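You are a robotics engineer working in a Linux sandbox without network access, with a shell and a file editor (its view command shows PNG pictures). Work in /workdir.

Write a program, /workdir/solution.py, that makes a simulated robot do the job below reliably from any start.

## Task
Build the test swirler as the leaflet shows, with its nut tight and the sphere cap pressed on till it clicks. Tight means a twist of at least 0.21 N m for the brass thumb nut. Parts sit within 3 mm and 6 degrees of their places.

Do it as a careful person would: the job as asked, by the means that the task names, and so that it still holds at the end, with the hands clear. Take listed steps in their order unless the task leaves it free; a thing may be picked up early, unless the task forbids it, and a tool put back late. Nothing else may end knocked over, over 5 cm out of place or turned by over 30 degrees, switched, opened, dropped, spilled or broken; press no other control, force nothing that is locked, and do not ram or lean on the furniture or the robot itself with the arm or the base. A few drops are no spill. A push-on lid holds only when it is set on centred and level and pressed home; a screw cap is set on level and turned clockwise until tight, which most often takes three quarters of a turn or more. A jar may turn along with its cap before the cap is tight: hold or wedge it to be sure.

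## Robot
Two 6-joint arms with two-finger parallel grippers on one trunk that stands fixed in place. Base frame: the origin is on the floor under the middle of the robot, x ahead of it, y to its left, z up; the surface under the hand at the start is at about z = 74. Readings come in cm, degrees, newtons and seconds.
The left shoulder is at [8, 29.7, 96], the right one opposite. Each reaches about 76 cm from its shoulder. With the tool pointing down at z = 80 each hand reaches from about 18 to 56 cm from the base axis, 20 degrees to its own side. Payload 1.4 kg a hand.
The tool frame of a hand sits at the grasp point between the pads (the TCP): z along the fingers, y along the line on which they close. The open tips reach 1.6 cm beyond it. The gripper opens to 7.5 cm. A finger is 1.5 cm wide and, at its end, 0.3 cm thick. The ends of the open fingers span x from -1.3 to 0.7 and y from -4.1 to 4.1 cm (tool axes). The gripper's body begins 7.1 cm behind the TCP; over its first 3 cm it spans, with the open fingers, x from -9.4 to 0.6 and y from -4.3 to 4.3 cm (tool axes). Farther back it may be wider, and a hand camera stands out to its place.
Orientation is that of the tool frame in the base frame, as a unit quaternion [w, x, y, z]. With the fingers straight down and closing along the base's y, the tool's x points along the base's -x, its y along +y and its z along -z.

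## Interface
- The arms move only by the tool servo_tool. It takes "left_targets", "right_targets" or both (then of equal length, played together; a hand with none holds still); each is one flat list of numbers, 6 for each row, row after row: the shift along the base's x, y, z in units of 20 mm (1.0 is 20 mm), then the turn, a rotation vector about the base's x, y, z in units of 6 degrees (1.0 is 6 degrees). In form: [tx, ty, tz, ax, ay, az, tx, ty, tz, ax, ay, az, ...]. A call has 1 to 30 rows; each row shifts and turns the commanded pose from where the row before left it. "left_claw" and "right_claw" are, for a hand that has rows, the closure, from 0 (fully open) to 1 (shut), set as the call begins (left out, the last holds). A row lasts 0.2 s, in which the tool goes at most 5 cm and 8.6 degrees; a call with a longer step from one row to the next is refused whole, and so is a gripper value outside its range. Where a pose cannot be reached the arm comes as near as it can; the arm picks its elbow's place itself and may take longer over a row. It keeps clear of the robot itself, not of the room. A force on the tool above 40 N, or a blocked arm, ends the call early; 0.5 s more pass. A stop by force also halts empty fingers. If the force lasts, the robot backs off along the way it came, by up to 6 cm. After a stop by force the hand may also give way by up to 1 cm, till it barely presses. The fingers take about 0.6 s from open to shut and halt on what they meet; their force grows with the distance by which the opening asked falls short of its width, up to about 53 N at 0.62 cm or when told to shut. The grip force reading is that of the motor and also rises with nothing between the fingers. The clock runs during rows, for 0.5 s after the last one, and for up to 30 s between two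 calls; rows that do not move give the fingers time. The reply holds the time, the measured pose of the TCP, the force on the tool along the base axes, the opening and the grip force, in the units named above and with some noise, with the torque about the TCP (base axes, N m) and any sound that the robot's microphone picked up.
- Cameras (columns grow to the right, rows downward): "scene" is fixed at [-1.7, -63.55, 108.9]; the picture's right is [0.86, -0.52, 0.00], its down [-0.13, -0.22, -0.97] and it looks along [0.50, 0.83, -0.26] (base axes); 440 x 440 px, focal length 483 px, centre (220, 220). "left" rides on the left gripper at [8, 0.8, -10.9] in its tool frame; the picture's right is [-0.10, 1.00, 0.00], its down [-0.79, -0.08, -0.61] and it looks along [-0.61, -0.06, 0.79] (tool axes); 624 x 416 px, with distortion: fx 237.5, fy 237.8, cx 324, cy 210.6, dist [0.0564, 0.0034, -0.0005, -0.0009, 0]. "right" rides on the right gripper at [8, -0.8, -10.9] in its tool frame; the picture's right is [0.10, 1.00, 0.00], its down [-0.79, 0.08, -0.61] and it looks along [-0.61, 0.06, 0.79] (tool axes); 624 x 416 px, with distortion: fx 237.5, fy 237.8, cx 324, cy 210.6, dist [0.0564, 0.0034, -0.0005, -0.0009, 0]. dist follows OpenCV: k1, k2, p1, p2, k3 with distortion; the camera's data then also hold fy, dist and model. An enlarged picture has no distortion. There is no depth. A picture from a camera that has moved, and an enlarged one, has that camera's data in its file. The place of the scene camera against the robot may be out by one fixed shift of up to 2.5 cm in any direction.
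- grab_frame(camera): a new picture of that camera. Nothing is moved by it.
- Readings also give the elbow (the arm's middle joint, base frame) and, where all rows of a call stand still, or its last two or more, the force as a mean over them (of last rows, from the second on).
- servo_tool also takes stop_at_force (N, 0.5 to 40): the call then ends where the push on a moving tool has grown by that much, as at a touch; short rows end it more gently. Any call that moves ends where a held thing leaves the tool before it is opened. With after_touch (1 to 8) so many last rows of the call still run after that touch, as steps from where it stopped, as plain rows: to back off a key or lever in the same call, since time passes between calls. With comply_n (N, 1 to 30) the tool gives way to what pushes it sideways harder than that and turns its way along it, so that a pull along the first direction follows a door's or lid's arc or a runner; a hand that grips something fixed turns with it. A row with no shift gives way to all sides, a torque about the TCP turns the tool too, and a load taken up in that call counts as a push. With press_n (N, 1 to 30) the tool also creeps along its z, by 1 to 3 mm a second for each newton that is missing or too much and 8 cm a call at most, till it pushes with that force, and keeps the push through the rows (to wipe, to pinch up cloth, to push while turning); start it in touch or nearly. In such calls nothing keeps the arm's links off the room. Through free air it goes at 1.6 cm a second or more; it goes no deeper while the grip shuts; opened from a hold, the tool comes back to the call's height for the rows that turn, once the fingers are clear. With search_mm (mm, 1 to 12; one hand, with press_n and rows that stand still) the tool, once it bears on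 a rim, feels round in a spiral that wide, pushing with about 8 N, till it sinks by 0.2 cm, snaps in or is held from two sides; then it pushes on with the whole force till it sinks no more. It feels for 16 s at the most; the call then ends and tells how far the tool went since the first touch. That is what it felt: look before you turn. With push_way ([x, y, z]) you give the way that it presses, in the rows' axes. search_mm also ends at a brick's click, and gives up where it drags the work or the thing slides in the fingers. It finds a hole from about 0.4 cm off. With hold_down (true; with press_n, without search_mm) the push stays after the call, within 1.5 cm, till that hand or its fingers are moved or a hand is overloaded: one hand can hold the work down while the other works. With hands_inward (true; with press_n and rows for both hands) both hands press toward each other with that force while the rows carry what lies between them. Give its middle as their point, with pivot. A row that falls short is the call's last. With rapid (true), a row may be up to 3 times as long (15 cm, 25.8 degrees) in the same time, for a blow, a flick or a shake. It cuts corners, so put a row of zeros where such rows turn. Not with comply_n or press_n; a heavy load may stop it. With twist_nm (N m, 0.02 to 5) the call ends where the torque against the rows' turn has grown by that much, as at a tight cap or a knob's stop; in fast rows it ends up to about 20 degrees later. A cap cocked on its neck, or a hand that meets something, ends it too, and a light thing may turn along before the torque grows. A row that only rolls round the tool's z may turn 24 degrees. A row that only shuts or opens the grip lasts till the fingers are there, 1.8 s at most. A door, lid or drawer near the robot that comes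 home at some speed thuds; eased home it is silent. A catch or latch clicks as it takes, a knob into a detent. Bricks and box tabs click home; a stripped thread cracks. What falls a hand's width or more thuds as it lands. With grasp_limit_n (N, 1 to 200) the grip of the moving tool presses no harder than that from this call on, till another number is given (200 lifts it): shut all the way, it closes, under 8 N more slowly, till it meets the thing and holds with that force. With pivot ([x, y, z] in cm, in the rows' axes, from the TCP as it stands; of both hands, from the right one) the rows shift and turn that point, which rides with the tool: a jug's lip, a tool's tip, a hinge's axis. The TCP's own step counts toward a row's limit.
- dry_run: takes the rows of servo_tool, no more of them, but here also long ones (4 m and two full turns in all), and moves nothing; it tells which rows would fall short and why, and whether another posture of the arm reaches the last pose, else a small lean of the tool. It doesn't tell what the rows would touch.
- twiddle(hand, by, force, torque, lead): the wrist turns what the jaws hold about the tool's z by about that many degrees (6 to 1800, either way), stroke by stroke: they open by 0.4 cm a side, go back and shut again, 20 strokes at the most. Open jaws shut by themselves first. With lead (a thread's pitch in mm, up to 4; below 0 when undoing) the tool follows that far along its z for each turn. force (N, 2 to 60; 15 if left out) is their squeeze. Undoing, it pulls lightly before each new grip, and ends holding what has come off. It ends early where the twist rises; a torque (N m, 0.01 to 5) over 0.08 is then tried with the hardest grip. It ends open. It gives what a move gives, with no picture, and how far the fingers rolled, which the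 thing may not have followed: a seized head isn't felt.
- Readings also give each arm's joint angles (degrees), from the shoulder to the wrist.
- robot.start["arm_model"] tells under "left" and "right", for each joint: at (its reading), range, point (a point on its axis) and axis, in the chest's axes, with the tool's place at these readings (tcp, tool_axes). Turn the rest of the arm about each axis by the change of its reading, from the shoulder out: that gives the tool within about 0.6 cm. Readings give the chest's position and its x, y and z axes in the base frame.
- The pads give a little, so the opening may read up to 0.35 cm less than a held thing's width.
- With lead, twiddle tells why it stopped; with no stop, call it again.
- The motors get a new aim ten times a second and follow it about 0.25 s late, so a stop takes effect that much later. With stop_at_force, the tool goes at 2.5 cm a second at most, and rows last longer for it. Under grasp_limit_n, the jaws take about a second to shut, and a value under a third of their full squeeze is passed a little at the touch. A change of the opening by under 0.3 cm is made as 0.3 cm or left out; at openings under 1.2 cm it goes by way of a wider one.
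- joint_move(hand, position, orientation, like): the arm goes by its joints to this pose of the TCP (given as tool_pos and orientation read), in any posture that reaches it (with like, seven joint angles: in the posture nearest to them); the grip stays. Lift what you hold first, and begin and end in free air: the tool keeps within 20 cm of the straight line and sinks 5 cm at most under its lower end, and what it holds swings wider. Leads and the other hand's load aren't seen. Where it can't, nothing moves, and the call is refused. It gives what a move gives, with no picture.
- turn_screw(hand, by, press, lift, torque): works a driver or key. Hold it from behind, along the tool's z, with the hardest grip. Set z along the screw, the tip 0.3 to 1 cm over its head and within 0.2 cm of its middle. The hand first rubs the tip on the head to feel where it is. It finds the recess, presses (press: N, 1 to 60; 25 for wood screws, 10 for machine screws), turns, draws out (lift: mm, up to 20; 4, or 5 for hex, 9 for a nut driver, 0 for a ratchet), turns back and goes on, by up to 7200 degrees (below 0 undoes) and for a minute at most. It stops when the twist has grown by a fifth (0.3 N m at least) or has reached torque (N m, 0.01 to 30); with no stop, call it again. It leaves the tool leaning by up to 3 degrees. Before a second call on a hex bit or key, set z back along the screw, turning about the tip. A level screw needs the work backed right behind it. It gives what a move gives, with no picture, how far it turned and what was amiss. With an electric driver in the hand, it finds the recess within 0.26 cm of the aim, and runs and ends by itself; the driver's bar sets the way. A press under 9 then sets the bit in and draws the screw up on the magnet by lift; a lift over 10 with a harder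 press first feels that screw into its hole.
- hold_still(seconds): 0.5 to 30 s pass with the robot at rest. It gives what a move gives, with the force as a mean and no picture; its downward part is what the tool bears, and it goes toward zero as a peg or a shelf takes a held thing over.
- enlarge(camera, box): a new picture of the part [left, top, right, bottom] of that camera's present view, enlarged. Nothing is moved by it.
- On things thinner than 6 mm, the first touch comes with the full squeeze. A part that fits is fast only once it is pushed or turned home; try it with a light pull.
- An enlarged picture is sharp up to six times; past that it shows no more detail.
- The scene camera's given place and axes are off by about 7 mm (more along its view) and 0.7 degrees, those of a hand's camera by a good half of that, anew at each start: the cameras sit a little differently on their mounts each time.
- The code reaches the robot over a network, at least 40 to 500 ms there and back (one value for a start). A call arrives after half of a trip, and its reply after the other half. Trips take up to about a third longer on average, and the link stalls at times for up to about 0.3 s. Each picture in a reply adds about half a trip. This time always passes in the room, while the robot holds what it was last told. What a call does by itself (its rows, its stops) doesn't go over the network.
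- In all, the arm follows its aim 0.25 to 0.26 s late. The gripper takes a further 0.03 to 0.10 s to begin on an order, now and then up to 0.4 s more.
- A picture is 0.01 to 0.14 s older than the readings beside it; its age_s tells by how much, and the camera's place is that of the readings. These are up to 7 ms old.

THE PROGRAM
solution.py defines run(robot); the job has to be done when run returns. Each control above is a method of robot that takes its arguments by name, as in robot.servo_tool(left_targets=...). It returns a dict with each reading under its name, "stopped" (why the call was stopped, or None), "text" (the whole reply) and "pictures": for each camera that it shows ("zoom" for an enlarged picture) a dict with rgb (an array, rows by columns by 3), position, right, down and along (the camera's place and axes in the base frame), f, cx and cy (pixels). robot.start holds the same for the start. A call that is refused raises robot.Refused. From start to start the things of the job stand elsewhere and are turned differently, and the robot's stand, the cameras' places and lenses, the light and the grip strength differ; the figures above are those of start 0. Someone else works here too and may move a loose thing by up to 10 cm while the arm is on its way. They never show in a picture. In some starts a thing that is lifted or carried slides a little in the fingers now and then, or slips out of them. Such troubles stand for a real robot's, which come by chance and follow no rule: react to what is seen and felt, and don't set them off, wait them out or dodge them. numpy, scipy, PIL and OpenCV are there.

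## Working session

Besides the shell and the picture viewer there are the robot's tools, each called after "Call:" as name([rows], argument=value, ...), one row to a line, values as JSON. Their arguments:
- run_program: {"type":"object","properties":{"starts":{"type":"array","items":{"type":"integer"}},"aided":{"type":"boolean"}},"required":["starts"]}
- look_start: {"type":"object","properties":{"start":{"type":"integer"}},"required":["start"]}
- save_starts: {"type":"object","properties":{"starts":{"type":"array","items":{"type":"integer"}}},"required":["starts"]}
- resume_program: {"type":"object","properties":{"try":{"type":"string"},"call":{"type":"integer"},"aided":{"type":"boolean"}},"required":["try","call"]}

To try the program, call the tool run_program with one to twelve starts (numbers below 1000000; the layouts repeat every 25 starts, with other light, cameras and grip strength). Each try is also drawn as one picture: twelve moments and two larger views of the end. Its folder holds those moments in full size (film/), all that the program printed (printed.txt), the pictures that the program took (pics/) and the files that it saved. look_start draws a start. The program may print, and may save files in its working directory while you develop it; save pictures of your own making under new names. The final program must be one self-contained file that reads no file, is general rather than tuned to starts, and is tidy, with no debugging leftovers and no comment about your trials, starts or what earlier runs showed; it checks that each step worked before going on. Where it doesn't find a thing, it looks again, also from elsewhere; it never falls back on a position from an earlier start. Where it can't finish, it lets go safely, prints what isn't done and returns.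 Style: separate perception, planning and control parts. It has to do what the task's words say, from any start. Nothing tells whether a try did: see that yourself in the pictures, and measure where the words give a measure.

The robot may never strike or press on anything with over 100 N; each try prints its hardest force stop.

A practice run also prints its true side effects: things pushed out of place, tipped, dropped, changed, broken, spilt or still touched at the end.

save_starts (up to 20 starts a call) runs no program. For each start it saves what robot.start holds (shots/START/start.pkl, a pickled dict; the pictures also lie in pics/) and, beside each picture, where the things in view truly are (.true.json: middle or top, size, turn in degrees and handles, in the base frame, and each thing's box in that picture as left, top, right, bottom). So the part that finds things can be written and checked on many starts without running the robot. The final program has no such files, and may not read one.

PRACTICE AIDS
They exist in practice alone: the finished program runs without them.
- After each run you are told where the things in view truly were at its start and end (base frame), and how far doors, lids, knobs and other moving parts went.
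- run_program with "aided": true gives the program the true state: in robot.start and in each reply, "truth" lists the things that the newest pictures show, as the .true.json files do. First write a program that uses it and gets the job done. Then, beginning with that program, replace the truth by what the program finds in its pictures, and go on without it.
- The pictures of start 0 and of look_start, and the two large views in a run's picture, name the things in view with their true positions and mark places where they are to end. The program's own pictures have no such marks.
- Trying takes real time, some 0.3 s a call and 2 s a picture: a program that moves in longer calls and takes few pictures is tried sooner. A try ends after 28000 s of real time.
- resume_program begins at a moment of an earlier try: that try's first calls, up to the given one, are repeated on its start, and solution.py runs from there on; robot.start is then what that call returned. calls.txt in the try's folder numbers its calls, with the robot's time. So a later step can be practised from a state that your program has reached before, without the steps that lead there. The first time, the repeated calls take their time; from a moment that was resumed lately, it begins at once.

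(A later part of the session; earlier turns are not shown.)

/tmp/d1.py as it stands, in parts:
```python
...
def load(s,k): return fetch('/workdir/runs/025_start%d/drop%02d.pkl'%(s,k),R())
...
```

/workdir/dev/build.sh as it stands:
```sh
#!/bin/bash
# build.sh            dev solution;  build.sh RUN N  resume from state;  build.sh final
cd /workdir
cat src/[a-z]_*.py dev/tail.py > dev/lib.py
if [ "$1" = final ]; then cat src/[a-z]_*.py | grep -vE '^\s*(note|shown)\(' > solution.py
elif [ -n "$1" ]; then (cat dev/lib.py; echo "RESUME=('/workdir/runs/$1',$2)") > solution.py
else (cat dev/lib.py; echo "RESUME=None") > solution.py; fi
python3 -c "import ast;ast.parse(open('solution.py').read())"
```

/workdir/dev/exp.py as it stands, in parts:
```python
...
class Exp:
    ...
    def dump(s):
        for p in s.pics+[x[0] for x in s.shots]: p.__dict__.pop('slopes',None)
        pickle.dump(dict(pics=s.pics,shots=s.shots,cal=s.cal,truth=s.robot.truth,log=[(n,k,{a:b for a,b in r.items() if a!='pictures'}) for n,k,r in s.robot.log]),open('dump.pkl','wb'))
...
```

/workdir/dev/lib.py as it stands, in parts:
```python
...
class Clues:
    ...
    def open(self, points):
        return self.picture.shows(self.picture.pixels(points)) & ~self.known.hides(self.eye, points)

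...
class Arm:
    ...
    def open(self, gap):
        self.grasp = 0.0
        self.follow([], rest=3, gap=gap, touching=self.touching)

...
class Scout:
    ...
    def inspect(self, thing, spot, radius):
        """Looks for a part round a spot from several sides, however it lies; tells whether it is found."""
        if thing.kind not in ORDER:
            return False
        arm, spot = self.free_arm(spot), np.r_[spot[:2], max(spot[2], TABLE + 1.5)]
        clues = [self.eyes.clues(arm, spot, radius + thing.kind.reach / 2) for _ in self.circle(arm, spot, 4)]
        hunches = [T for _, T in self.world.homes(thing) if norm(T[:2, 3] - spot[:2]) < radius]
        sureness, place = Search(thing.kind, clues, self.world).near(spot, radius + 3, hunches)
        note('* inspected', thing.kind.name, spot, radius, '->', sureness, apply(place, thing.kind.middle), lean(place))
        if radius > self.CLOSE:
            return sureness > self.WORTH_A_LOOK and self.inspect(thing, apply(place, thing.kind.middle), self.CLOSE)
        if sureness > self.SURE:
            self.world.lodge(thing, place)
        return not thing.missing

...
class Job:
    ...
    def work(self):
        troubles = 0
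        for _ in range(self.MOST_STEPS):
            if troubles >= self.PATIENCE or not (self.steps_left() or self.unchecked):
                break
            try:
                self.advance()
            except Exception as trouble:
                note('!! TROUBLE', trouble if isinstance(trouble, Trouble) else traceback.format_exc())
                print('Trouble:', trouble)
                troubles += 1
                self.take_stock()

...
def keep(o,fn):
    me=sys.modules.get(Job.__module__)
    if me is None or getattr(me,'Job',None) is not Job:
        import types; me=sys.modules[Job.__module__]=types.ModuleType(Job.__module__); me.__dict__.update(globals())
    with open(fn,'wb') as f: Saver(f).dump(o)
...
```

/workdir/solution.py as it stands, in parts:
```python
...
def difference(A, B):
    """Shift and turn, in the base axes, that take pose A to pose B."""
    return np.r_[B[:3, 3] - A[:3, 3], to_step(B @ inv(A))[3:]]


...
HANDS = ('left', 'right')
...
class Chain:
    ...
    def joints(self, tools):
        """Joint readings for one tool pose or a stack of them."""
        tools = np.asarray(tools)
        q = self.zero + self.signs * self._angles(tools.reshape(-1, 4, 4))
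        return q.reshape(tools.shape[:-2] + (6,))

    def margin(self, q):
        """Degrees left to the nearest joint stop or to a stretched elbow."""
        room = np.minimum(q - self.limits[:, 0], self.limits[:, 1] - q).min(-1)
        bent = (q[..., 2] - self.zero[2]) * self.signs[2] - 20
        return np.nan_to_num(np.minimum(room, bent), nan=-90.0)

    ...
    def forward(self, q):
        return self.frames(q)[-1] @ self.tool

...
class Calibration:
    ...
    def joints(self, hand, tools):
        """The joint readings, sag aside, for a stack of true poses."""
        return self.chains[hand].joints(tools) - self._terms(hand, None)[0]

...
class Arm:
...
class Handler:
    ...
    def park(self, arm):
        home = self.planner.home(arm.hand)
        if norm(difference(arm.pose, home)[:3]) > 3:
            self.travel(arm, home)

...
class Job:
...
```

```bash
cd /workdir; cat dev/tail.py; ls runs/031_start75
```

```text
# ---- development harness ----
import pickle, os, time, traceback, sys
np.set_printoptions(precision=2, suppress=True, linewidth=170)
SPY = None
UNTIL = None
class Enough(BaseException): pass
def fmt(x): return '['+' '.join('%.2f'%v for v in np.ravel(x))+']' if isinstance(x,np.ndarray) else '%.2f'%x if isinstance(x,float) else str(x)
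def note(*a):
    if SPY is None: return
    with open('notes.txt','a') as f: print(SPY.n,*map(fmt,a),file=f)
def drawn(pic,shape,T,covers=None,gain=1.3,im=None,col=(0,255,0)):
    if im is None: im=np.clip(pic.rgb*gain,0,255).astype(np.uint8)
    eye=pic.camera[:3,3]; s=placed(T,shape.edges(apply(inv(T),eye),6/pic.scale(T[:3,3])))
    if covers is not None: s=s[~covers.hides(eye,s[:,:3])]
    for u,v in pic.pixels(s[:,:3]):
        if abs(u)<5000 and abs(v)<5000: cv2.circle(im,(int(u*16),int(v*16)),10,col,-1,cv2.LINE_AA,4)
    return im
def shown(picture,f,name,*a):
    if SPY is None: return
    note('  fit',name,f.support,f.count,*a)
    os.makedirs('fits',exist_ok=True)
    im=drawn(picture,f.shape,f.pose,f.covers); cv2.putText(im,'%d %s %.2f'%(SPY.n,name,f.support),(4,400),0,.6,(255,255,0),2)
    cv2.imwrite('fits/%04d_%s.jpg'%(SPY.n,name.split()[-1]),im[...,::-1])
class Spy:
    def __init__(s,robot,n=0): s.r=robot; s.start=robot.start; s.Refused=robot.Refused; s.log=[]; s.n=n; s.clock=0; s.truth=robot.start.get('truth')
    def __getattr__(s,name):
        def f(**kw):
            r=getattr(s.r,name)(**kw); s.n+=1; s.clock=r.get('clock',s.clock); s.truth=r.get('truth',s.truth)
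            s.log.append((s.n,name,kw,{a:b for a,b in r.items() if a!='pictures'}))
            if r.get('heard'): note('HEARD',r['heard'])
            return r
        return f
FIXED={k.name:k for k in (PLATE,RACK,*ORDER)}; FIXED['nowhere']=Thing.NOWHERE
_S={}
def lazy_surroundings(t,h):
    k=hash(h.tobytes())
    if k not in _S: _S[k]=Surroundings(t,h.astype(float))
    return _S[k]
class Saver(pickle.Pickler):
    def persistent_id(s,o):
        if isinstance(o,Spy): return 'robot'
        if isinstance(o,(Kind,np.ndarray)):
            for k,v in FIXED.items():
                if o is v: return k
    def reducer_override(s,o):
        if isinstance(o,Surroundings): return lazy_surroundings,(o.table,o.heights.astype(np.uint8))
        if isinstance(o,Picture): o.__dict__.pop('slopes',None); o.__dict__.pop('grain',None)
        return NotImplemented
class Loader(pickle.Unpickler):
    robot=None
    def persistent_load(s,k): return s.robot if k=='robot' else FIXED[k]
    def find_class(s,m,n): return globals()[n] if n in globals() and not m.startswith(('numpy','scipy','builtins','collections','copyreg')) else super().find_class(m,n)
def keep(o,fn):
    me=sys.modules.get(Job.__module__)
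    if me is None or getattr(me,'Job',None) is not Job:
        import types; me=sys.modules[Job.__module__]=types.ModuleType(Job.__module__); me.__dict__.update(globals())
    with open(fn,'wb') as f: Saver(f).dump(o)
def fetch(fn,robot=None):
    with open(fn,'rb') as f:
        l=Loader(f); l.robot=robot; return l.load()
def revive(folder,n,robot=None):
    if robot is None:
        robot=Spy(type('R',(),dict(start={},Refused=KeyError))())
    robot.start=fetch(folder+'/start.pkl'); robot.n=n
    return fetch('%s/s%d.pkl'%(folder,n),robot)
def spied(cls,name,before=None):
    plain=getattr(cls,name)
    def f(self,*a,**k):
        before(self,*a,**k); return plain(self,*a,**k)
    setattr(cls,name,f)
def _advance(job):
    if SPY is None: return
    if UNTIL and job.explored and not job.unchecked and not job.strategy.loose(FIXED[UNTIL]): raise Enough()
    note('## clock',SPY.clock,'cpu',time.process_time(),(job.steps_left() or [['end']])[0][0]); keep(job,'s%d.pkl'%SPY.n)
def _carry(h,m):
    t=m.transfer
    note('==',t.thing.kind.name,t.thing.middle,t.hand,'cost',t.cost,'w',t.grip.width+(t.opening<1)*10,'lean',lean(t.thing.pose@t.grip.pose@POINTING_DOWN),lean(t.grip.pose@POINTING_DOWN),'to',m.target.host.kind.name if m.target.host else to_step(m.target.places[0]))
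def _survey(e,views):
    if SPY is not None: keep(views,'views%d.pkl'%SPY.n)
spied(Job,'advance',_advance); spied(Handler,'carry',_carry); spied(Eyes,'survey',_survey)
def _search(s,*a):
    if SPY is not None: keep((s.kind,[(c.picture,c.view.picture,c.view.hand,c.view.read) for c in s.clues],s.world,a),'search%d.pkl'%SPY.n)
spied(Search,'near',_search)
DEPTH=[0]
def eyed(name):
    plain=getattr(Eyes,name)
    def f(self,*a,**k):
        if SPY is not None and not DEPTH[0]:
            os.makedirs('eyes',exist_ok=True); keep((self,a,k),'eyes/%04d_%s.pkl'%(SPY.n,name))
        DEPTH[0]+=1
        try: return plain(self,*a,**k)
        finally: DEPTH[0]-=1
    setattr(Eyes,name,f)
for _n in ('fingers','sight_plate','standing','identify','trace','locate','held','seated'): eyed(_n)
class Replay:
    Refused=KeyError
    def __init__(s,folder,n=0):
        import glob
        s.start=fetch(folder+'/start.pkl'); s.n=n; s.log={l[0]:l for l in pickle.load(open(folder+'/log.pkl','rb'))}
        files=sorted((f for f in glob.glob(folder+'/pics/*.png') if '/000_' not in f),key=lambda f:int(f.split('/')[-1].split('_')[0]))
        calls=[k for k,l in s.log.items() if l[1] in ('enlarge','grab_frame')]
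        s.files=dict(zip(calls,files[-len(calls):]))
    def data(s,n):
        import json
        f=s.files[n]; d=json.load(open(f[:-3]+'json')); d['rgb']=cv2.imread(f)[...,::-1].copy(); return d
    def __getattr__(s,name):
        def f(**kw):
            s.n+=1; _,was,kw0,r=s.log[s.n]; assert was==name,(s.n,was,name)
            if s.n in s.files: r=dict(r,pictures={'zoom' if name=='enlarge' else kw['camera']:s.data(s.n)})
            return r
        return f
_R={}
def look(fn):
    """eyes, args, kwargs of a saved measurement, with a robot that replays its pictures"""
    folder=os.path.dirname(os.path.dirname(fn))
    if folder not in _R: _R[folder]=Replay(folder)
    _R[folder].n=int(os.path.basename(fn)[:4]); return fetch(fn,_R[folder])
plain_run=run
def run(robot):
    global SPY
    SPY=Spy(robot)
    try:
        if RESUME:
            job=revive(*RESUME,SPY); Job.__new__=lambda c,*a:job if a else object.__new__(c); Job.__init__=lambda *a:None
        keep(SPY.start,'start.pkl')
        plain_run(SPY)
    except Enough: pass
    except Exception: note(traceback.format_exc()); traceback.print_exc()
    note('## end',SPY.clock,'cpu',time.process_time())
    pickle.dump(SPY.log,open('log.pkl','wb'))
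calls.txt
eyes
film
film.png
fits
log.pkl
notes.txt
pics
printed.txt
s0.pkl
s1001.pkl
s1026.pkl
s110.pkl
s135.pkl
s149.pkl
s175.pkl
s193.pkl
s194.pkl
s218.pkl
s219.pkl
s238.pkl
s239.pkl
s259.pkl
s268.pkl
s291.pkl
s300.pkl
s317.pkl
s318.pkl
s334.pkl
s437.pkl
s457.pkl
s458.pkl
s475.pkl
s476.pkl
s492.pkl
s558.pkl
s564.pkl
s622.pkl
s690.pkl
s695.pkl
s732.pkl
s736.pkl
s761.pkl
s781.pkl
s790.pkl
s803.pkl
s828.pkl
s871.pkl
s880.pkl
s905.pkl
s924.pkl
s925.pkl
s943.pkl
s952.pkl
s957.pkl
s96.pkl
s997.pkl
search1014.pkl
search1026.pkl
search123.pkl
search135.pkl
search163.pkl
search175.pkl
search347.pkl
search359.pkl
search389.pkl
search401.pkl
search413.pkl
search425.pkl
search437.pkl
search505.pkl
search517.pkl
search529.pkl
search558.pkl
search577.pkl
search589.pkl
search601.pkl
search634.pkl
search646.pkl
search678.pkl
search690.pkl
search708.pkl
search720.pkl
search732.pkl
search749.pkl
search761.pkl
search816.pkl
search828.pkl
search893.pkl
search905.pkl
search972.pkl
search984.pkl
search997.pkl
solution.py
start.pkl
views30.pkl
views376.pkl
views546.pkl
views619.pkl
views664.pkl
views79.pkl
views96.pkl
```

```bash
cd /workdir; sed -i 's/    if len(p)<2 or not p\[0\].isdigit(): out.append(.*/    if len(p)<2 or not p[0].isdigit():\n        if "Error" in l: out.append(l.rstrip())\n        continue/' dev/brief.sh; dev/brief.sh runs/031_start76 runs/031_start77 runs/031_start79 | sed 's/inspected/I/g; s/!! TROUBLE/!!/g' | cut -c1-420; cat runs/031_start75/printed.txt | tail -5; ls runs/031_start75/film
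```

```text
=== runs/031_start76

116 hub(31,15)l c1.4 w2.0 l25/25 >plate in0.3 h0.1 s(-0.03 -0.02 0.06 0)
136 vane(49,43)l c0.4 w3.6 l0/0 >plate in1.2 in0.3 s(-0.02 -0.01 0.19 1)
169 vane(45,42)l c0.4 w0.5 l0/0 >plate in0.4 s(0.10 -0.01 0.24 0)
192 vane(53,44)l c0.8 w0.5 l0/0 >plate in0.6 s(0.05 0.01 0.12 0)
213 vane(44,49)l c1.9 w3.6 l0/0 >plate {224 * DROP at [43.42 48.06 81.38]} {227 !! a part has slipped out of the left hand} {243 * I vane [45.90 26.00 75.50] 10 -> 0.37 [45.97 38.48 77.67] 5.51} {255 * I vane [45.97 38.48 77.67] 3 -> 0.08 [48.93 39.28 75.87] 47.34} {267 * I vane [45.90 26.00 80.63] 3 -> 0.23 [50.61 24.72 82.36] 89.45} {297 * I vane [24.00 30.46 75.79] 3 -> 0.44 [24.07 33.11 74.90] 89.43}
297 vane(56,46)l c0.7 w3.6 l15/15 >rack in0.4 s(-0.13 0.00 0.48 5) {327 * checked 3 [0.01 0.12 0.06 0.24 -0.62 0.15] 0.12}
327 vane(53,45)l c0.9 w0.5 l0/0 >plate {330 !! the rack is not where it was}
334 vane(53,44)l c1.9 w0.5 l0/0 >plate {337 !! the rack is not where it was}
341 vane(47,50)l c1.9 w3.6 l0/0 >plate {345 !! the rack is not where it was}
349 plate(50,23)l c1.2 w0.8 l15/15 >(50,23,-98)
365 vane(53,44)l c1.0 w0.5 l15/15 >plate in0.3 s(-0.02 -0.13 0.10 2)
385 vane(47,50)l c1.9 w0.5 l35/35 >plate {388 !! the rack is not where it was}
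392 vane(51,51)l c1.9 w0.5 l35/35 >plate {395 !! the rack is not where it was}
400 vane(47,50)l c2.0 w3.6 l48/48 >rack in1.2 in1.2 in1.2 in0.3 s(-0.07 0.04 0.19 1)
450 vane(46,43)l c0.6 w0.5 l0/0 >plate in0.4 s(-0.05 -0.01 0.14 0)
469 vane(51,51)l c2.7 w0.5 l42/42 >rack in0.3 s(0.10 -0.02 0.09 0)
488 vane(53,45)l c0.8 w0.5 l0/0 >plate {498 * DROP at [48.06 33.50 85.44]} {501 !! a part has slipped out of the left hand} {517 * I vane [45.77 20.06 75.50] 10 -> 0.32 [46.57 26.58 76.22] 1.55} {529 * I vane [46.57 26.58 76.22] 3 -> 0.22 [51.24 26.50 76.52] 89.20} {541 * I vane [45.77 20.06 81.06] 3 -> 0.31 [49.47 20.62 85.75] 118.10} {571 * I vane [50.50 34.25 75.50] 3 -> 0.63 [48.27 33.84 76.09] 0.34}
571 vane(48,34)l c0.4 w0.5 l0/0 >rack in0.4 s(0.00 0.01 0.10 0)
591 vane(46,43)l c0.8 w0.5 l0/0 >plate in0.4 s(0.07 -0.02 0.16 0) {609 !! no grip takes the vane to its place}
610 vane(55,52)l c2.2 w3.6 l48/48 >rack in1.2 in1.2 in1.2 in0.3 s(0.02 0.03 0.07 2)
656 vane(46,43)l c0.8 w0.5 l0/0 >plate {667 * DROP at [43.91 30.02 84.41]} {670 !! a part has slipped out of the left hand} {686 * I vane [45.86 20.48 75.50] 10 -> 0.59 [43.94 29.99 76.15] 0.50} {698 * I vane [43.94 29.99 76.15] 3 -> 0.73 [43.85 29.98 76.32] 179.88}
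698 vane(44,30)l c0.5 w0.5 l0/0 >rack in0.5 s(-0.04 0.00 0.11 1)
718 vane(46,43)l c0.8 w0.5 l0/0 >plate in0.4 s(-0.06 -0.03 0.05 1) {736 !! no grip takes the vane to its place}
737 vane(59,54)l c3.0 w3.6 l48/48 >rack in1.2 in1.2 in1.2 in0.3 s(-0.10 0.01 0.05 0)
785 vane(54,45)l c1.4 w0.5 l0/0 >plate in0.3 s(0.06 -0.01 0.16 0) {806 !! no grip takes the vane to its place} {807 !! no grip takes the vane to its place} {807 !! no grip takes the vane to its place} {807 !! no grip takes the vane to its place} {807 !! no grip takes the vane to its place} {807 !! no grip takes the vane to its place} {807 !! no grip takes the vane to its place} {807 !! no grip takes the vane to its p
808 ## end 2035.30 cpu 478.11
=== runs/031_start77

95 hub(61,35)l c1.9 w2.0 l35/35 >plate in0.2 h-0.0 s(0.12 0.02 -0.04 0)
118 vane(40,39)l c0.2 w0.5 l0/0 >plate in0.3 s(0.07 0.03 0.16 0)
138 vane(31,35)l c0.4 w0.5 l0/0 >plate in0.4 s(0.14 0.01 0.22 0)
156 vane(44,38)l c0.5 w0.5 l0/0 >plate in0.4 s(0.05 0.02 0.13 0)
178 vane(34,34)l c0.5 w0.5 l0/0 >plate in0.3 s(0.18 0.00 0.25 0)
197 vane(47,37)l c0.6 w0.5 l0/0 >plate in0.5 s(0.02 0.01 0.12 1)
220 vane(42,31)l c0.7 w3.6 l0/0 >plate in0.3 s(-0.02 -0.03 0.11 1)
239 vane(38,32)l c1.3 w0.5 l0/0 >plate {249 * DROP at [48.33 10.59 86.30]} {252 !! a part has slipped out of the left hand} {268 * I vane [49.21 10.31 75.50] 10 -> 0.61 [48.82 9.22 76.86] 50.02} {280 * I vane [48.82 9.22 76.86] 3 -> 0.61 [48.78 9.21 76.98] 49.66}
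280 vane(49,9)l c4.5 w3.6 l20/65 >(26,28,47)
296 vane(28,27)l c2.8 w3.6 l35/125 >rack in0.3 s(0.03 -0.04 -0.11 0)
318 vane(37,40)l c1.3 w0.5 l0/0 >plate in0.4 s(0.07 -0.02 0.20 0)
340 vane(42,31)l c1.8 w3.6 l0/180 >plate in0.4 s(0.04 0.08 -0.21 0)
358 plate(45,13)l c1.0 w0.8 l0/0 >(45,13,126)
374 vane(33,41)l c1.2 w0.5 l0/0 >plate in0.2 s(0.07 0.02 0.14 0)
394 shroud(54,-10)l c1.7 w5.2 l42/42 >plate {411 * closer [-0.15 0.05 -0.04 -0.14 0.02 0.00]} sFalse {425 * checked 4 [0.05 0.14 -0.02 0.03 -0.14 0.00] 0.16787599}
425 plug(30,11)l c0.4 w2.2 l0/0 >plate in0.3 h0.0 s(-0.04 0.04 -0.02 0)
447 collar(28,2)l c0.6 w2.2 l0/0 >plate in-0.0 h-0.0 s(-0.02 0.06 -0.10 1)
466 nut(31,-7)l c0.2 w3.0 l0/0 >plate {475 * DROP at [40.71 -0.26 84.46]} {478 !! a part has slipped out of the left hand} {493 * I nut [45.50 13.33 75.50] 10 -> 0.54 [41.00 -0.62 74.55] 0.35} {505 * I nut [41.00 -0.62 75.50] 3 -> 0.95 [40.90 -0.69 75.09] 0.27}
505 nut(41,-1)l c0.3 w3.0 l0/0 >plate in0.6 h0.2 s(-0.04 -0.05 0.08 1) turned 2304 gain 0.38
635 cap(40,-18)r c0.6 w1.8 l0/87 >(26,10,48)
650 cap(27,11)l c2.5 w2.0 l35/52 >(28,-6,0) {666 HEARD thud} {682 * I sphere cap [28.00 -6.00 75.50] 10 -> 0.19 [24.90 -12.66 75.16] 82.19} {694 * I sphere cap [28.00 -6.00 75.60] 3 -> 0.17 [25.30 -8.60 75.44] 83.14} {727 * I sphere cap [45.43 13.22 75.50] 10 -> 0.41 [44.04 18.99 75.97] 79.25} {739 * I sphere cap [44.04 18.99 75.97] 3 -> 0.20 [44.38 19.06 75.70] 92.14} {751 * I sphere cap [39.03 35.82 75.50] 10 -> 0.
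802 ## end 1787.20 cpu 1937.67
=== runs/031_start79

138 plate(51,9)l c0.9 w0.8 l15/15 >(44,13,0)
154 hub(34,39)l c1.4 w2.0 l25/25 >plate in0.5 h0.1 s(-0.03 -0.01 0.05 0)
173 vane(45,33)l c0.2 w0.5 l0/0 >plate {183 * DROP at [46.03 8.77 82.23]} {186 !! a part has slipped out of the left hand} {202 * I vane [45.64 8.45 75.50] 10 -> 0.72 [44.73 6.95 75.86] 89.81} {214 * I vane [44.73 6.95 75.86] 3 -> 0.71 [44.82 7.03 75.83] 89.60}
214 vane(45,7)l c2.0 w3.6 l0/90 >(26,31,69) {224 * DROP at [28.88 30.91 83.60]} {227 !! a part has slipped out of the left hand} {243 * I vane [28.01 31.14 75.50] 10 -> 0.85 [28.17 30.86 74.39] 89.25} {255 * I vane [28.17 30.86 75.50] 3 -> 0.91 [28.29 30.83 74.48] 89.60}
255 vane(28,31)l c3.2 w3.6 l35/125 >plate {266 * DROP at [28.68 20.23 80.84]} {268 !! the robot refused a call: row 1 steps farther than a row can; nothing moved} in0.2 s(-0.45 -0.11 -0.53 1) {288 !! the vane is not to be seen in its seat} {301 * I vane [45.49 32.68 75.50] 10 -> 0.50 [50.49 46.33 76.46] 93.12} {313 * I vane [50.49 46.33 76.46] 3 -> 0.41 [53.85 47.06 74.67] 89.63}
313 vane(49,31)l c0.2 w0.5 l0/0 >plate in0.4 s(0.08 0.00 0.18 0)
335 vane(53,30)l c0.3 w0.5 l0/0 >plate in0.3 s(0.09 -0.02 0.14 0)
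354 vane(51,38)l c0.5 w3.6 l0/0 >plate in0.5 s(0.03 -0.01 0.08 0)
376 vane(48,39)l c0.8 w3.6 l0/0 >plate in0.4 s(0.02 -0.00 0.04 1)
399 vane(56,29)l c0.9 w0.5 l0/0 >plate in0.4 s(-0.08 0.03 0.19 0)
420 vane(58,35)l c2.0 w0.5 l15/15 >plate in0.4 s(-0.11 0.01 0.29 0)
441 vane(55,37)l c2.1 w0.5 l15/15 >plate in1.3 in1.2 in0.3 s(-0.03 0.01 0.20 0)
479 vane(62,34)l c1.9 w3.6 l42/42 >rack in1.2 in0.3 s(-0.03 0.04 0.07 1)
512 plate(44,13)l c1.0 w0.8 l0/0 >(44,13,153) {521 !! a part has slipped out of the left hand}
548 plate(44,12)l c1.0 w0.8 l0/0 >(44,12,133)
564 vane(53,30)l c0.5 w0.5 l0/0 >plate in0.4 s(0.07 -0.01 0.21 0) {583 !! no grip takes the vane to its place} {584 !! no grip takes the vane to its place} {584 !! no grip takes the vane to its place} {584 !! no grip takes the vane to its place} {584 !! no grip takes the vane to its place} {584 !! no grip takes the vane to its place} {584 !! no grip takes the vane to its place} {584 !! no grip takes the vane to its p
585 ## end 1409.00 cpu 626.88
Trouble: no grip takes the vane to its place
Trouble: no grip takes the vane to its place
Trouble: no grip takes the vane to its place
Trouble: no grip takes the vane to its place
Not done: vane put on, shroud put on, neck plug put on, collar put on, nut put on, nut tightened, sphere cap put on
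00_0s.png
01_53s.png
02_114s.png
03_184s.png
04_328s.png
05_550s.png
06_895s.png
07_1106s.png
08_1378s.png
09_1704s.png
10_2118s.png
11_2492s.png
```

```bash
cd /workdir; awk '$1>=635 && $1<=670' runs/031_start77/notes.txt | cut -c1-200; ls runs/031_start77/fits | tail -8; cat dev/mont.py
```

```text
635 screwed 2304 [-0.02 -0.02 0.03 0.05 0.12 0.22 0.31 0.38]
635 ## clock 1342.10 cpu 238.37 sphere cap put on
635 == sphere cap [39.63 -17.66 74.97] right cost 0.61 w 1.80 lean 0.00 87.40 to [26.20 9.62 74.90 -45.40 78.63 47.51]
635   route -0.80 17
637   route -0.80 22
639   fit sphere cap 0.78 358 [-0.07 0.27 -0.27 0.01 0.09 0.06]
643 shut sphere cap 1.71 1.80 [-0.09 0.02 0.01] [-0.05 -0.00 0.01 -0.05 0.10 -0.28]
644 lifted [-0.19 -0.12 3.05 -0.20 0.38 0.01] [0.3, -0.6, -1.3]
644   route -0.60 15
647 down [0.00 0.02 0.25 0.01 -0.07 0.15] [0.0, 1.3, 4.0]
647 letting go [0.00 0.02 0.25 0.01 -0.07 0.15]
649 ## clock 1383.70 cpu 249.88 sphere cap put on
650   fit sphere cap 0.80 363 [-0.02 -0.05 0.29 0.17 -0.10 -0.35]
650 ## clock 1383.70 cpu 250.04 sphere cap put on
650 == sphere cap [26.98 10.95 74.97] left cost 2.49 w 2.00 lean 35.00 52.40 to [28.00 -6.00 74.00 0.00 0.00 0.00]
650   route -0.11 33
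653   route -0.24 21
655   fit sphere cap 0.65 299 [0.25 -0.18 0.06 0.05 -0.03 -0.48]
659 shut sphere cap 1.80 2.00 [0.08 -0.01 -0.08] [0.18 -0.06 -0.06 0.12 0.04 -0.05]
660 lifted [-0.05 0.00 3.29 0.05 0.02 -0.28] [1.2, -0.1, -1.3]
660   route -0.31 23
665 down [-7.30 13.07 2.13 6.17 44.06 33.01] [0.3, 0.1, -1.1]
665 letting go [-9.11 13.05 2.50 6.17 44.06 33.01]
666 HEARD thud
667 ## clock 1421.90 cpu 253.71 sphere cap put on
668   fit sphere cap 0.06 170 [1.79 -0.56 0.25 0.00 -0.01 0.00]
668 ## clock 1421.90 cpu 253.81 sphere cap put on
668   route -0.80 16
670   route -0.80 19
0517_nut.jpg
0525_nut.jpg
0525_plate.jpg
0529_plate.jpg
0639_cap.jpg
0650_cap.jpg
0655_cap.jpg
0668_cap.jpg
import sys
from PIL import Image, ImageDraw
def mont(files,cols=2,scale=1.0,out='/tmp/a.png',label=True):
    ims=[Image.open(f).convert('RGB') if isinstance(f,str) else Image.fromarray(f) for f in files]
    ims=[i.resize((int(i.width*scale),int(i.height*scale)),Image.LANCZOS) for i in ims]
    w=max(i.width for i in ims); h=max(i.height for i in ims)
    rows=(len(ims)+cols-1)//cols
    m=Image.new('RGB',(w*min(cols,len(ims)),h*rows))
    for k,i in enumerate(ims):
        if label and isinstance(files[k],str): ImageDraw.Draw(i).text((3,3),files[k].split('/')[-1],fill=(255,255,0))
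        m.paste(i,(w*(k%cols),h*(k//cols)))
    m.save(out)
if __name__=='__main__':
    mont(sys.argv[3:],int(sys.argv[1]),float(sys.argv[2]))
```

```bash
cd /workdir; python3 - <<'E'
import pickle,numpy as np
L=pickle.load(open('runs/031_start77/log.pkl','rb'))
for n,name,kw,r in L:
    if 659<=n<=667:
        print(n,name,len(kw.get('left_targets',[]))//6,r.get('stopped'),r.get('left_tool_pos'),r.get('left_joint angles'),r.get('right_tool_pos'))
        t=r.get('text','')
        if n in(661,662,663,664,665): print('   ',t[:900].replace('\n',' | '))
E
```

```text
659 servo_tool 6 None [28.15, 11.5, 76.08] [13.6, 39.5, 0.0, 125.3, 26.4, 55.8, 70.6] [22.65, -38.89, 98.2]
660 servo_tool 7 None [28.01, 11.55, 79.34] [13.5, 33.1, 0.0, 125.5, 33.0, 55.9, 70.7] [22.65, -38.89, 98.2]
661 servo_tool 25 None [20.18, 7.39, 79.23] [43.8, 7.0, 0.0, 151.6, -2.9, 75.6, 33.9] [22.65, -38.89, 98.2]
    clock: 1414.6 | left_tool_pos: [20.18, 7.39, 79.23] | left_orientation: [0.086, 0.11, 0.964, -0.226] | left_ft_force: [0.5, -0.3, -2.2] | left_ft_torque: [0.0, 0.03, 0.02] | left_finger_gap: 1.8 | left_finger_force: 58.4 | left_joint angles: [43.8, 7.0, 0.0, 151.6, -2.9, 75.6, 33.9] | left_elbow: [9.78, 26.39, 122.19] | left hand out of reach, approached as far as the arm can: row 15 (row 15: the arm would meet the robot's body; short by 0.4 cm and 5.0 degrees) | right_tool_pos: [22.65, -38.89, 98.2] | right_orientation: [0.014, 0.275, 0.961, 0.01] | right_ft_force: [0.5, 0.0, 0.0] | right_ft_torque: [-0.01, -0.01, 0.0] | right_finger_gap: 2.7 | right_finger_force: 0.1 | right_joint angles: [-30.0, -9.8, 0.0, 112.9, 75.7, 88.4, 2.0] | right_elbow: [3.8, -28.71, 121.99] | left joints allow a turn about the tool's z of: [0.0, -50.0] | chest position: [-0.02, -0.0, 96.0] | chest axes: [[1.0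, 0.0, 0.0], [0.0, 1.0, 0.0], [0.0, 0.0,
662 servo_tool 30 None [20.19, 7.4, 79.22] [43.8, 7.0, 0.0, 151.6, -2.9, 75.6, 33.9] [22.65, -38.89, 98.2]
    clock: 1415.4 | left_tool_pos: [20.19, 7.4, 79.22] | left_orientation: [0.086, 0.11, 0.964, -0.226] | left_ft_force: [0.1, -0.9, -0.6] | left_ft_torque: [0.01, 0.01, 0.03] | left_finger_gap: 1.8 | left_finger_force: 58.0 | left_joint angles: [43.8, 7.0, 0.0, 151.6, -2.9, 75.6, 33.9] | left_elbow: [9.78, 26.39, 122.19] | left hand out of reach, approached as far as the arm can: row 1 (row 1: the arm would meet the robot's body; short by 0.5 cm and 2.0 degrees) | right_tool_pos: [22.65, -38.89, 98.2] | right_orientation: [0.014, 0.275, 0.961, 0.01] | right_ft_force: [0.4, -0.4, 0.1] | right_ft_torque: [0.0, -0.02, 0.01] | right_finger_gap: 2.7 | right_finger_force: 0.1 | right_joint angles: [-30.0, -9.8, 0.0, 112.9, 75.6, 88.4, 2.0] | right_elbow: [3.8, -28.71, 121.99] | left joints allow a turn about the tool's z of: [0.0, -50.0] | chest position: [-0.02, -0.0, 96.0] | chest axes: [[1.0, 0.0, 0.0], [0.0, 1.0, 0.0], [0.0, 0.0, 1
663 servo_tool 2 None [20.18, 7.4, 79.22] [43.8, 7.0, 0.0, 151.6, -2.9, 75.6, 33.9] [22.65, -38.89, 98.19]
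    clock: 1416.4 | left_tool_pos: [20.18, 7.4, 79.22] | left_orientation: [0.086, 0.11, 0.964, -0.226] | left_ft_force: [1.3, -0.5, -0.1] | left_mean force: [0.33, -0.39, -0.44] | left_ft_torque: [-0.02, 0.04, 0.03] | left_finger_gap: 1.8 | left_finger_force: 57.7 | left_joint angles: [43.8, 7.0, 0.0, 151.6, -2.9, 75.6, 33.9] | left_elbow: [9.78, 26.39, 122.19] | right_tool_pos: [22.65, -38.89, 98.19] | right_orientation: [0.014, 0.275, 0.961, 0.01] | right_ft_force: [0.0, -0.2, -0.6] | right_mean force: [0.63, -0.07, 0.28] | right_ft_torque: [-0.01, 0.01, 0.01] | right_finger_gap: 2.7 | right_finger_force: 0.0 | right_joint angles: [-30.0, -9.8, 0.0, 112.9, 75.6, 88.4, 2.0] | right_elbow: [3.8, -28.71, 121.99] | left joints allow a turn about the tool's z of: [0.0, -50.0] | chest position: [-0.02, -0.0, 96.0] | chest axes: [[1.0, 0.0, 0.0], [0.0, 1.0, 0.0], [0.0, 0.0, 1.0]]
664 servo_tool 30 None [20.18, 7.4, 79.22] [43.8, 7.0, 0.0, 151.6, -2.9, 75.6, 33.9] [22.64, -38.89, 98.19]
    clock: 1417.2 | left_tool_pos: [20.18, 7.4, 79.22] | left_orientation: [0.086, 0.11, 0.964, -0.226] | left_ft_force: [0.4, -0.3, -0.2] | left_ft_torque: [-0.03, 0.01, 0.0] | left_finger_gap: 1.8 | left_finger_force: 57.8 | left_joint angles: [43.8, 7.0, 0.0, 151.6, -2.9, 75.6, 33.9] | left_elbow: [9.78, 26.39, 122.19] | left hand out of reach, approached as far as the arm can: row 1 (row 1: the arm would meet the robot's body; short by 0.3 cm and 1.0 degrees) | right_tool_pos: [22.64, -38.89, 98.19] | right_orientation: [0.014, 0.275, 0.961, 0.01] | right_ft_force: [0.9, -0.3, 0.6] | right_ft_torque: [0.03, 0.06, -0.02] | right_finger_gap: 2.7 | right_finger_force: 0.0 | right_joint angles: [-30.0, -9.8, 0.0, 112.9, 75.6, 88.4, 2.0] | right_elbow: [3.8, -28.71, 121.99] | left joints allow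 a turn about the tool's z of: [0.0, -50.0] | chest position: [-0.02, -0.0, 96.0] | chest axes: [[1.0, 0.0, 0.0], [0.0, 1.0, 0.0], [0.0, 0.0,
665 servo_tool 23 None [20.18, 7.4, 79.22] [43.8, 7.0, 0.0, 151.6, -2.9, 75.6, 33.9] [22.64, -38.89, 98.19]
    clock: 1418.2 | left_tool_pos: [20.18, 7.4, 79.22] | left_orientation: [0.086, 0.11, 0.964, -0.226] | left_ft_force: [0.3, 0.1, -1.1] | left_ft_torque: [0.03, 0.0, 0.01] | left_finger_gap: 1.8 | left_finger_force: 58.3 | left_joint angles: [43.8, 7.0, 0.0, 151.6, -2.9, 75.6, 33.9] | left_elbow: [9.78, 26.39, 122.19] | left hand out of reach, approached as far as the arm can: row 2 (row 2: the arm would meet the robot's body; short by 0.3 cm and 1.0 degrees) | right_tool_pos: [22.64, -38.89, 98.19] | right_orientation: [0.014, 0.275, 0.961, 0.01] | right_ft_force: [0.4, 0.0, 0.1] | right_ft_torque: [0.03, 0.02, -0.03] | right_finger_gap: 2.7 | right_finger_force: 0.1 | right_joint angles: [-30.0, -9.8, 0.0, 112.9, 75.6, 88.4, 2.0] | right_elbow: [3.8, -28.71, 121.99] | left joints allow a turn about the tool's z of: [0.0, -50.0] | chest position: [-0.02, -0.0, 96.0] | chest axes: [[1.0, 0.0, 0.0], [0.0, 1.0, 0.0], [0.0, 0.0, 1.
666 servo_tool 3 None [20.15, 7.46, 79.22] [43.7, 6.9, 0.0, 151.7, -3.0, 75.5, 33.5] [22.64, -38.89, 98.19]
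667 servo_tool 19 None [17.32, 12.57, 81.58] [32.1, -0.8, 0.0, 152.7, 18.0, 67.7, 37.1] [22.64, -38.89, 98.19]
```

```bash
cd /workdir; python3 - <<'E'
import pickle,numpy as np,glob,re
for f in sorted(glob.glob('runs/02[1-9]*/log.pkl')+glob.glob('runs/03*/log.pkl')):
    L=pickle.load(open(f,'rb'))
    for n,name,kw,r in L:
        t=r.get('text','')
        for l in t.split('\n'):
            if 'reach' in l or 'short' in l:
                h='left' if 'left_targets' in kw else 'right'
                print(f.split('/')[1],n,h,r[h+'_tool_pos'],r[h+'_joint angles'],l[-95:])
L=pickle.load(open('runs/031_start77/log.pkl','rb'))
print([ (k) for k in L[660][3].keys()])
print(L[660][3]['text'])
E
```

```text
025_start10 1181 left [43.02, 6.38, 92.75] [31.0, 53.9, 0.0, 37.9, 88.1, 90.6, 18.6] an: row 23 (row 23: joint 4 at its end (1 is at the shoulder); short by 1.2 cm and 0.0 degrees)
025_start3 79 right [37.03, -4.25, 94.03] [40.2, -1.5, 0.0, 127.0, 20.0, 104.4, 117.5]  can: row 5 (row 5: joint 6 at its end (1 is at the shoulder); short by 0.4 cm and 1.0 degrees)
031_start77 291 left [28.41, 26.42, 79.77] [4.2, -3.8, 0.0, 156.0, 4.8, 77.7, -22.2] he arm can: row 1 (row 1: the arm would meet the robot's body; short by 0.8 cm and 0.0 degrees)
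031_start77 292 left [28.45, 26.43, 79.66] [4.1, -3.4, 0.0, 156.1, 4.3, 77.6, -22.2] he arm can: row 1 (row 1: the arm would meet the robot's body; short by 0.4 cm and 0.0 degrees)
031_start77 293 left [28.45, 26.38, 79.66] [4.3, -3.5, 0.0, 156.1, 4.3, 77.7, -22.1] he arm can: row 1 (row 1: the arm would meet the robot's body; short by 0.3 cm and 0.0 degrees)
031_start77 661 left [20.18, 7.39, 79.23] [43.8, 7.0, 0.0, 151.6, -2.9, 75.6, 33.9]  arm can: row 15 (row 15: the arm would meet the robot's body; short by 0.4 cm and 5.0 degrees)
031_start77 662 left [20.19, 7.4, 79.22] [43.8, 7.0, 0.0, 151.6, -2.9, 75.6, 33.9] he arm can: row 1 (row 1: the arm would meet the robot's body; short by 0.5 cm and 2.0 degrees)
031_start77 664 left [20.18, 7.4, 79.22] [43.8, 7.0, 0.0, 151.6, -2.9, 75.6, 33.9] he arm can: row 1 (row 1: the arm would meet the robot's body; short by 0.3 cm and 1.0 degrees)
031_start77 665 left [20.18, 7.4, 79.22] [43.8, 7.0, 0.0, 151.6, -2.9, 75.6, 33.9] he arm can: row 2 (row 2: the arm would meet the robot's body; short by 0.3 cm and 1.0 degrees)
031_start77 667 left [17.32, 12.57, 81.58] [32.1, -0.8, 0.0, 152.7, 18.0, 67.7, 37.1] he arm can: row 8 (row 8: the arm would meet the robot's body; short by 0.9 cm and 3.0 degrees)
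031_start79 266 left [29.03, 20.83, 80.85] [19.1, -6.2, 0.0, 157.3, -1.7, 83.5, -10.3]  arm can: row 14 (row 14: the arm would meet the robot's body; short by 1.0 cm and 7.0 degrees)
031_start80 689 left [43.52, 6.94, 92.62] [35.4, 50.7, 0.0, 44.1, 88.2, 87.1, -60.5] an: row 25 (row 25: joint 4 at its end (1 is at the shoulder); short by 1.1 cm and 0.0 degrees)
031_start83 315 left [18.72, 22.43, 94.68] [36.1, -53.4, 0.0, 144.3, 65.4, 79.9, -82.4] he arm can: row 8 (row 8: the arm would meet the robot's body; short by 0.9 cm and 3.0 degrees)
031_start86 237 left [27.28, -11.75, 85.01] [76.2, 60.0, 0.0, 52.5, 75.3, 114.6, -71.6]  arm can: row 28 (row 28: the arm would meet the robot's body; short by 0.9 cm and 5.0 degrees)
031_start86 238 left [27.28, -11.73, 84.99] [76.2, 60.0, 0.0, 52.5, 75.3, 114.6, -71.6] he arm can: row 1 (row 1: the arm would meet the robot's body; short by 1.2 cm and 0.0 degrees)
031_start86 240 left [27.28, -11.73, 84.99] [76.2, 60.0, 0.0, 52.5, 75.3, 114.6, -71.6] he arm can: row 1 (row 1: the arm would meet the robot's body; short by 0.8 cm and 3.0 degrees)
031_start86 241 left [27.28, -11.73, 85.0] [76.2, 60.0, 0.0, 52.5, 75.3, 114.6, -71.6] he arm can: row 1 (row 1: the arm would meet the robot's body; short by 0.4 cm and 1.0 degrees)
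031_start86 242 left [27.28, -11.73, 85.0] [76.2, 60.0, 0.0, 52.5, 75.3, 114.6, -71.6] he arm can: row 1 (row 1: the arm would meet the robot's body; short by 0.4 cm and 1.0 degrees)
031_start86 243 left [27.42, -12.14, 85.06] [76.3, 59.4, 0.0, 53.3, 74.0, 114.9, -74.0] he arm can: row 2 (row 2: the arm would meet the robot's body; short by 0.4 cm and 2.0 degrees)
031_start86 244 left [27.42, -12.14, 85.07] [76.3, 59.4, 0.0, 53.3, 74.0, 114.9, -74.0] he arm can: row 1 (row 1: the arm would meet the robot's body; short by 0.4 cm and 2.0 degrees)
031_start86 245 left [27.42, -12.14, 85.07] [76.3, 59.4, 0.0, 53.3, 74.0, 114.9, -74.0] he arm can: row 1 (row 1: the arm would meet the robot's body; short by 0.5 cm and 2.0 degrees)
031_start86 246 left [27.43, -12.25, 85.2] [76.4, 59.0, 0.0, 53.9, 73.4, 115.2, -74.2] he arm can: row 1 (row 1: the arm would meet the robot's body; short by 0.4 cm and 2.0 degrees)
['stopped', 'text', 'clock', 'left_tool_pos', 'left_orientation', 'left_ft_force', 'left_ft_torque', 'left_finger_gap', 'left_finger_force', 'left_joint angles', 'left_elbow', 'left hand out of reach, approached as far as the arm can', 'right_tool_pos', 'right_orientation', 'right_ft_force', 'right_ft_torque', 'right_finger_gap', 'right_finger_force', 'right_joint angles', 'right_elbow', "left joints allow a turn about the tool's z of", 'chest position', 'chest axes']
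clock: 1414.6
left_tool_pos: [20.18, 7.39, 79.23]
left_orientation: [0.086, 0.11, 0.964, -0.226]
left_ft_force: [0.5, -0.3, -2.2]
left_ft_torque: [0.0, 0.03, 0.02]
left_finger_gap: 1.8
left_finger_force: 58.4
left_joint angles: [43.8, 7.0, 0.0, 151.6, -2.9, 75.6, 33.9]
left_elbow: [9.78, 26.39, 122.19]
left hand out of reach, approached as far as the arm can: row 15 (row 15: the arm would meet the robot's body; short by 0.4 cm and 5.0 degrees)
right_tool_pos: [22.65, -38.89, 98.2]
right_orientation: [0.014, 0.275, 0.961, 0.01]
right_ft_force: [0.5, 0.0, 0.0]
right_ft_torque: [-0.01, -0.01, 0.0]
right_finger_gap: 2.7
right_finger_force: 0.1
right_joint angles: [-30.0, -9.8, 0.0, 112.9, 75.7, 88.4, 2.0]
right_elbow: [3.8, -28.71, 121.99]
left joints allow a turn about the tool's z of: [0.0, -50.0]
chest position: [-0.02, -0.0, 96.0]
chest axes: [[1.0, 0.0, 0.0], [0.0, 1.0, 0.0], [0.0, 0.0, 1.0]]
```

View /workdir/runs/031_start77/film.png

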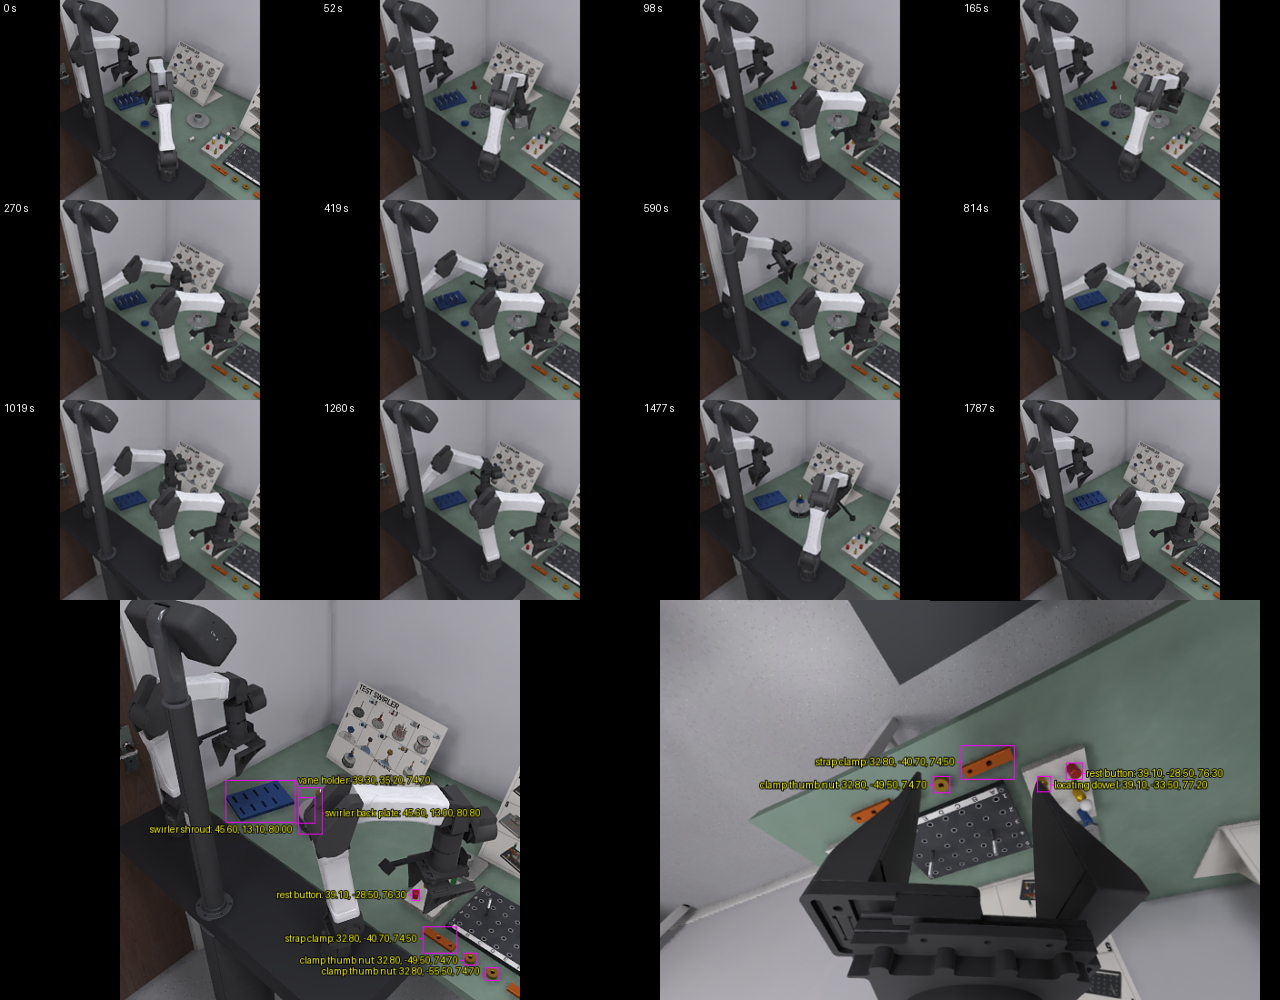

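```bash
cd /workdir; dev/build.sh; cat >> solution.py <<'E'

def run(robot):
    job=Job(robot); cal=job.handler.planner.calibration; rng=np.random.default_rng(1); out=[]
    for hand in HANDS:
        arm=job.arms[hand]
        job.handler.park(job.arms['right']); job.handler.park(job.arms['left'])
    for hand in HANDS:
        arm=job.arms[hand]; chain=cal.chains[hand]; print(hand,chain.limits,chain.points,chain.at)
        n=0
        while n<(1100 if hand=='left' else 500):
            q=rng.uniform(chain.limits[:,0],chain.limits[:,1]); q[0]=rng.uniform(-90,90)
            T=chain.forward(q)
            if not (14<T[0,3]<60 and 74<T[2,3]<110 and T[2,2]<0.1 and abs(T[1,3])<55) or chain.margin(q)<1 or not np.allclose(chain.joints(T),q,atol=.5): continue
            if T[0,3]>36 and rng.uniform()<.6: continue
            n+=1
            way=[arm.read]+[chain.forward(x) for x in np.linspace(chain.joints(arm.read),q,7)[1:]]
            rows=[difference(A,B)/Arm.ROW_UNITS for A,B in zip(way,way[1:])]
            try: r=robot.dry_run(**{hand+'_targets':np.ravel(rows).tolist()})['text']
            except robot.Refused as e: r='REFUSED '+str(e)
            out.append((hand,chain.joints(arm.read),q,r))
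            if n<4: print(q,r)
    pickle.dump(out,open('dry.pkl','wb')); keep(robot.start,'start.pkl')
E
```

```text
(no output)
```

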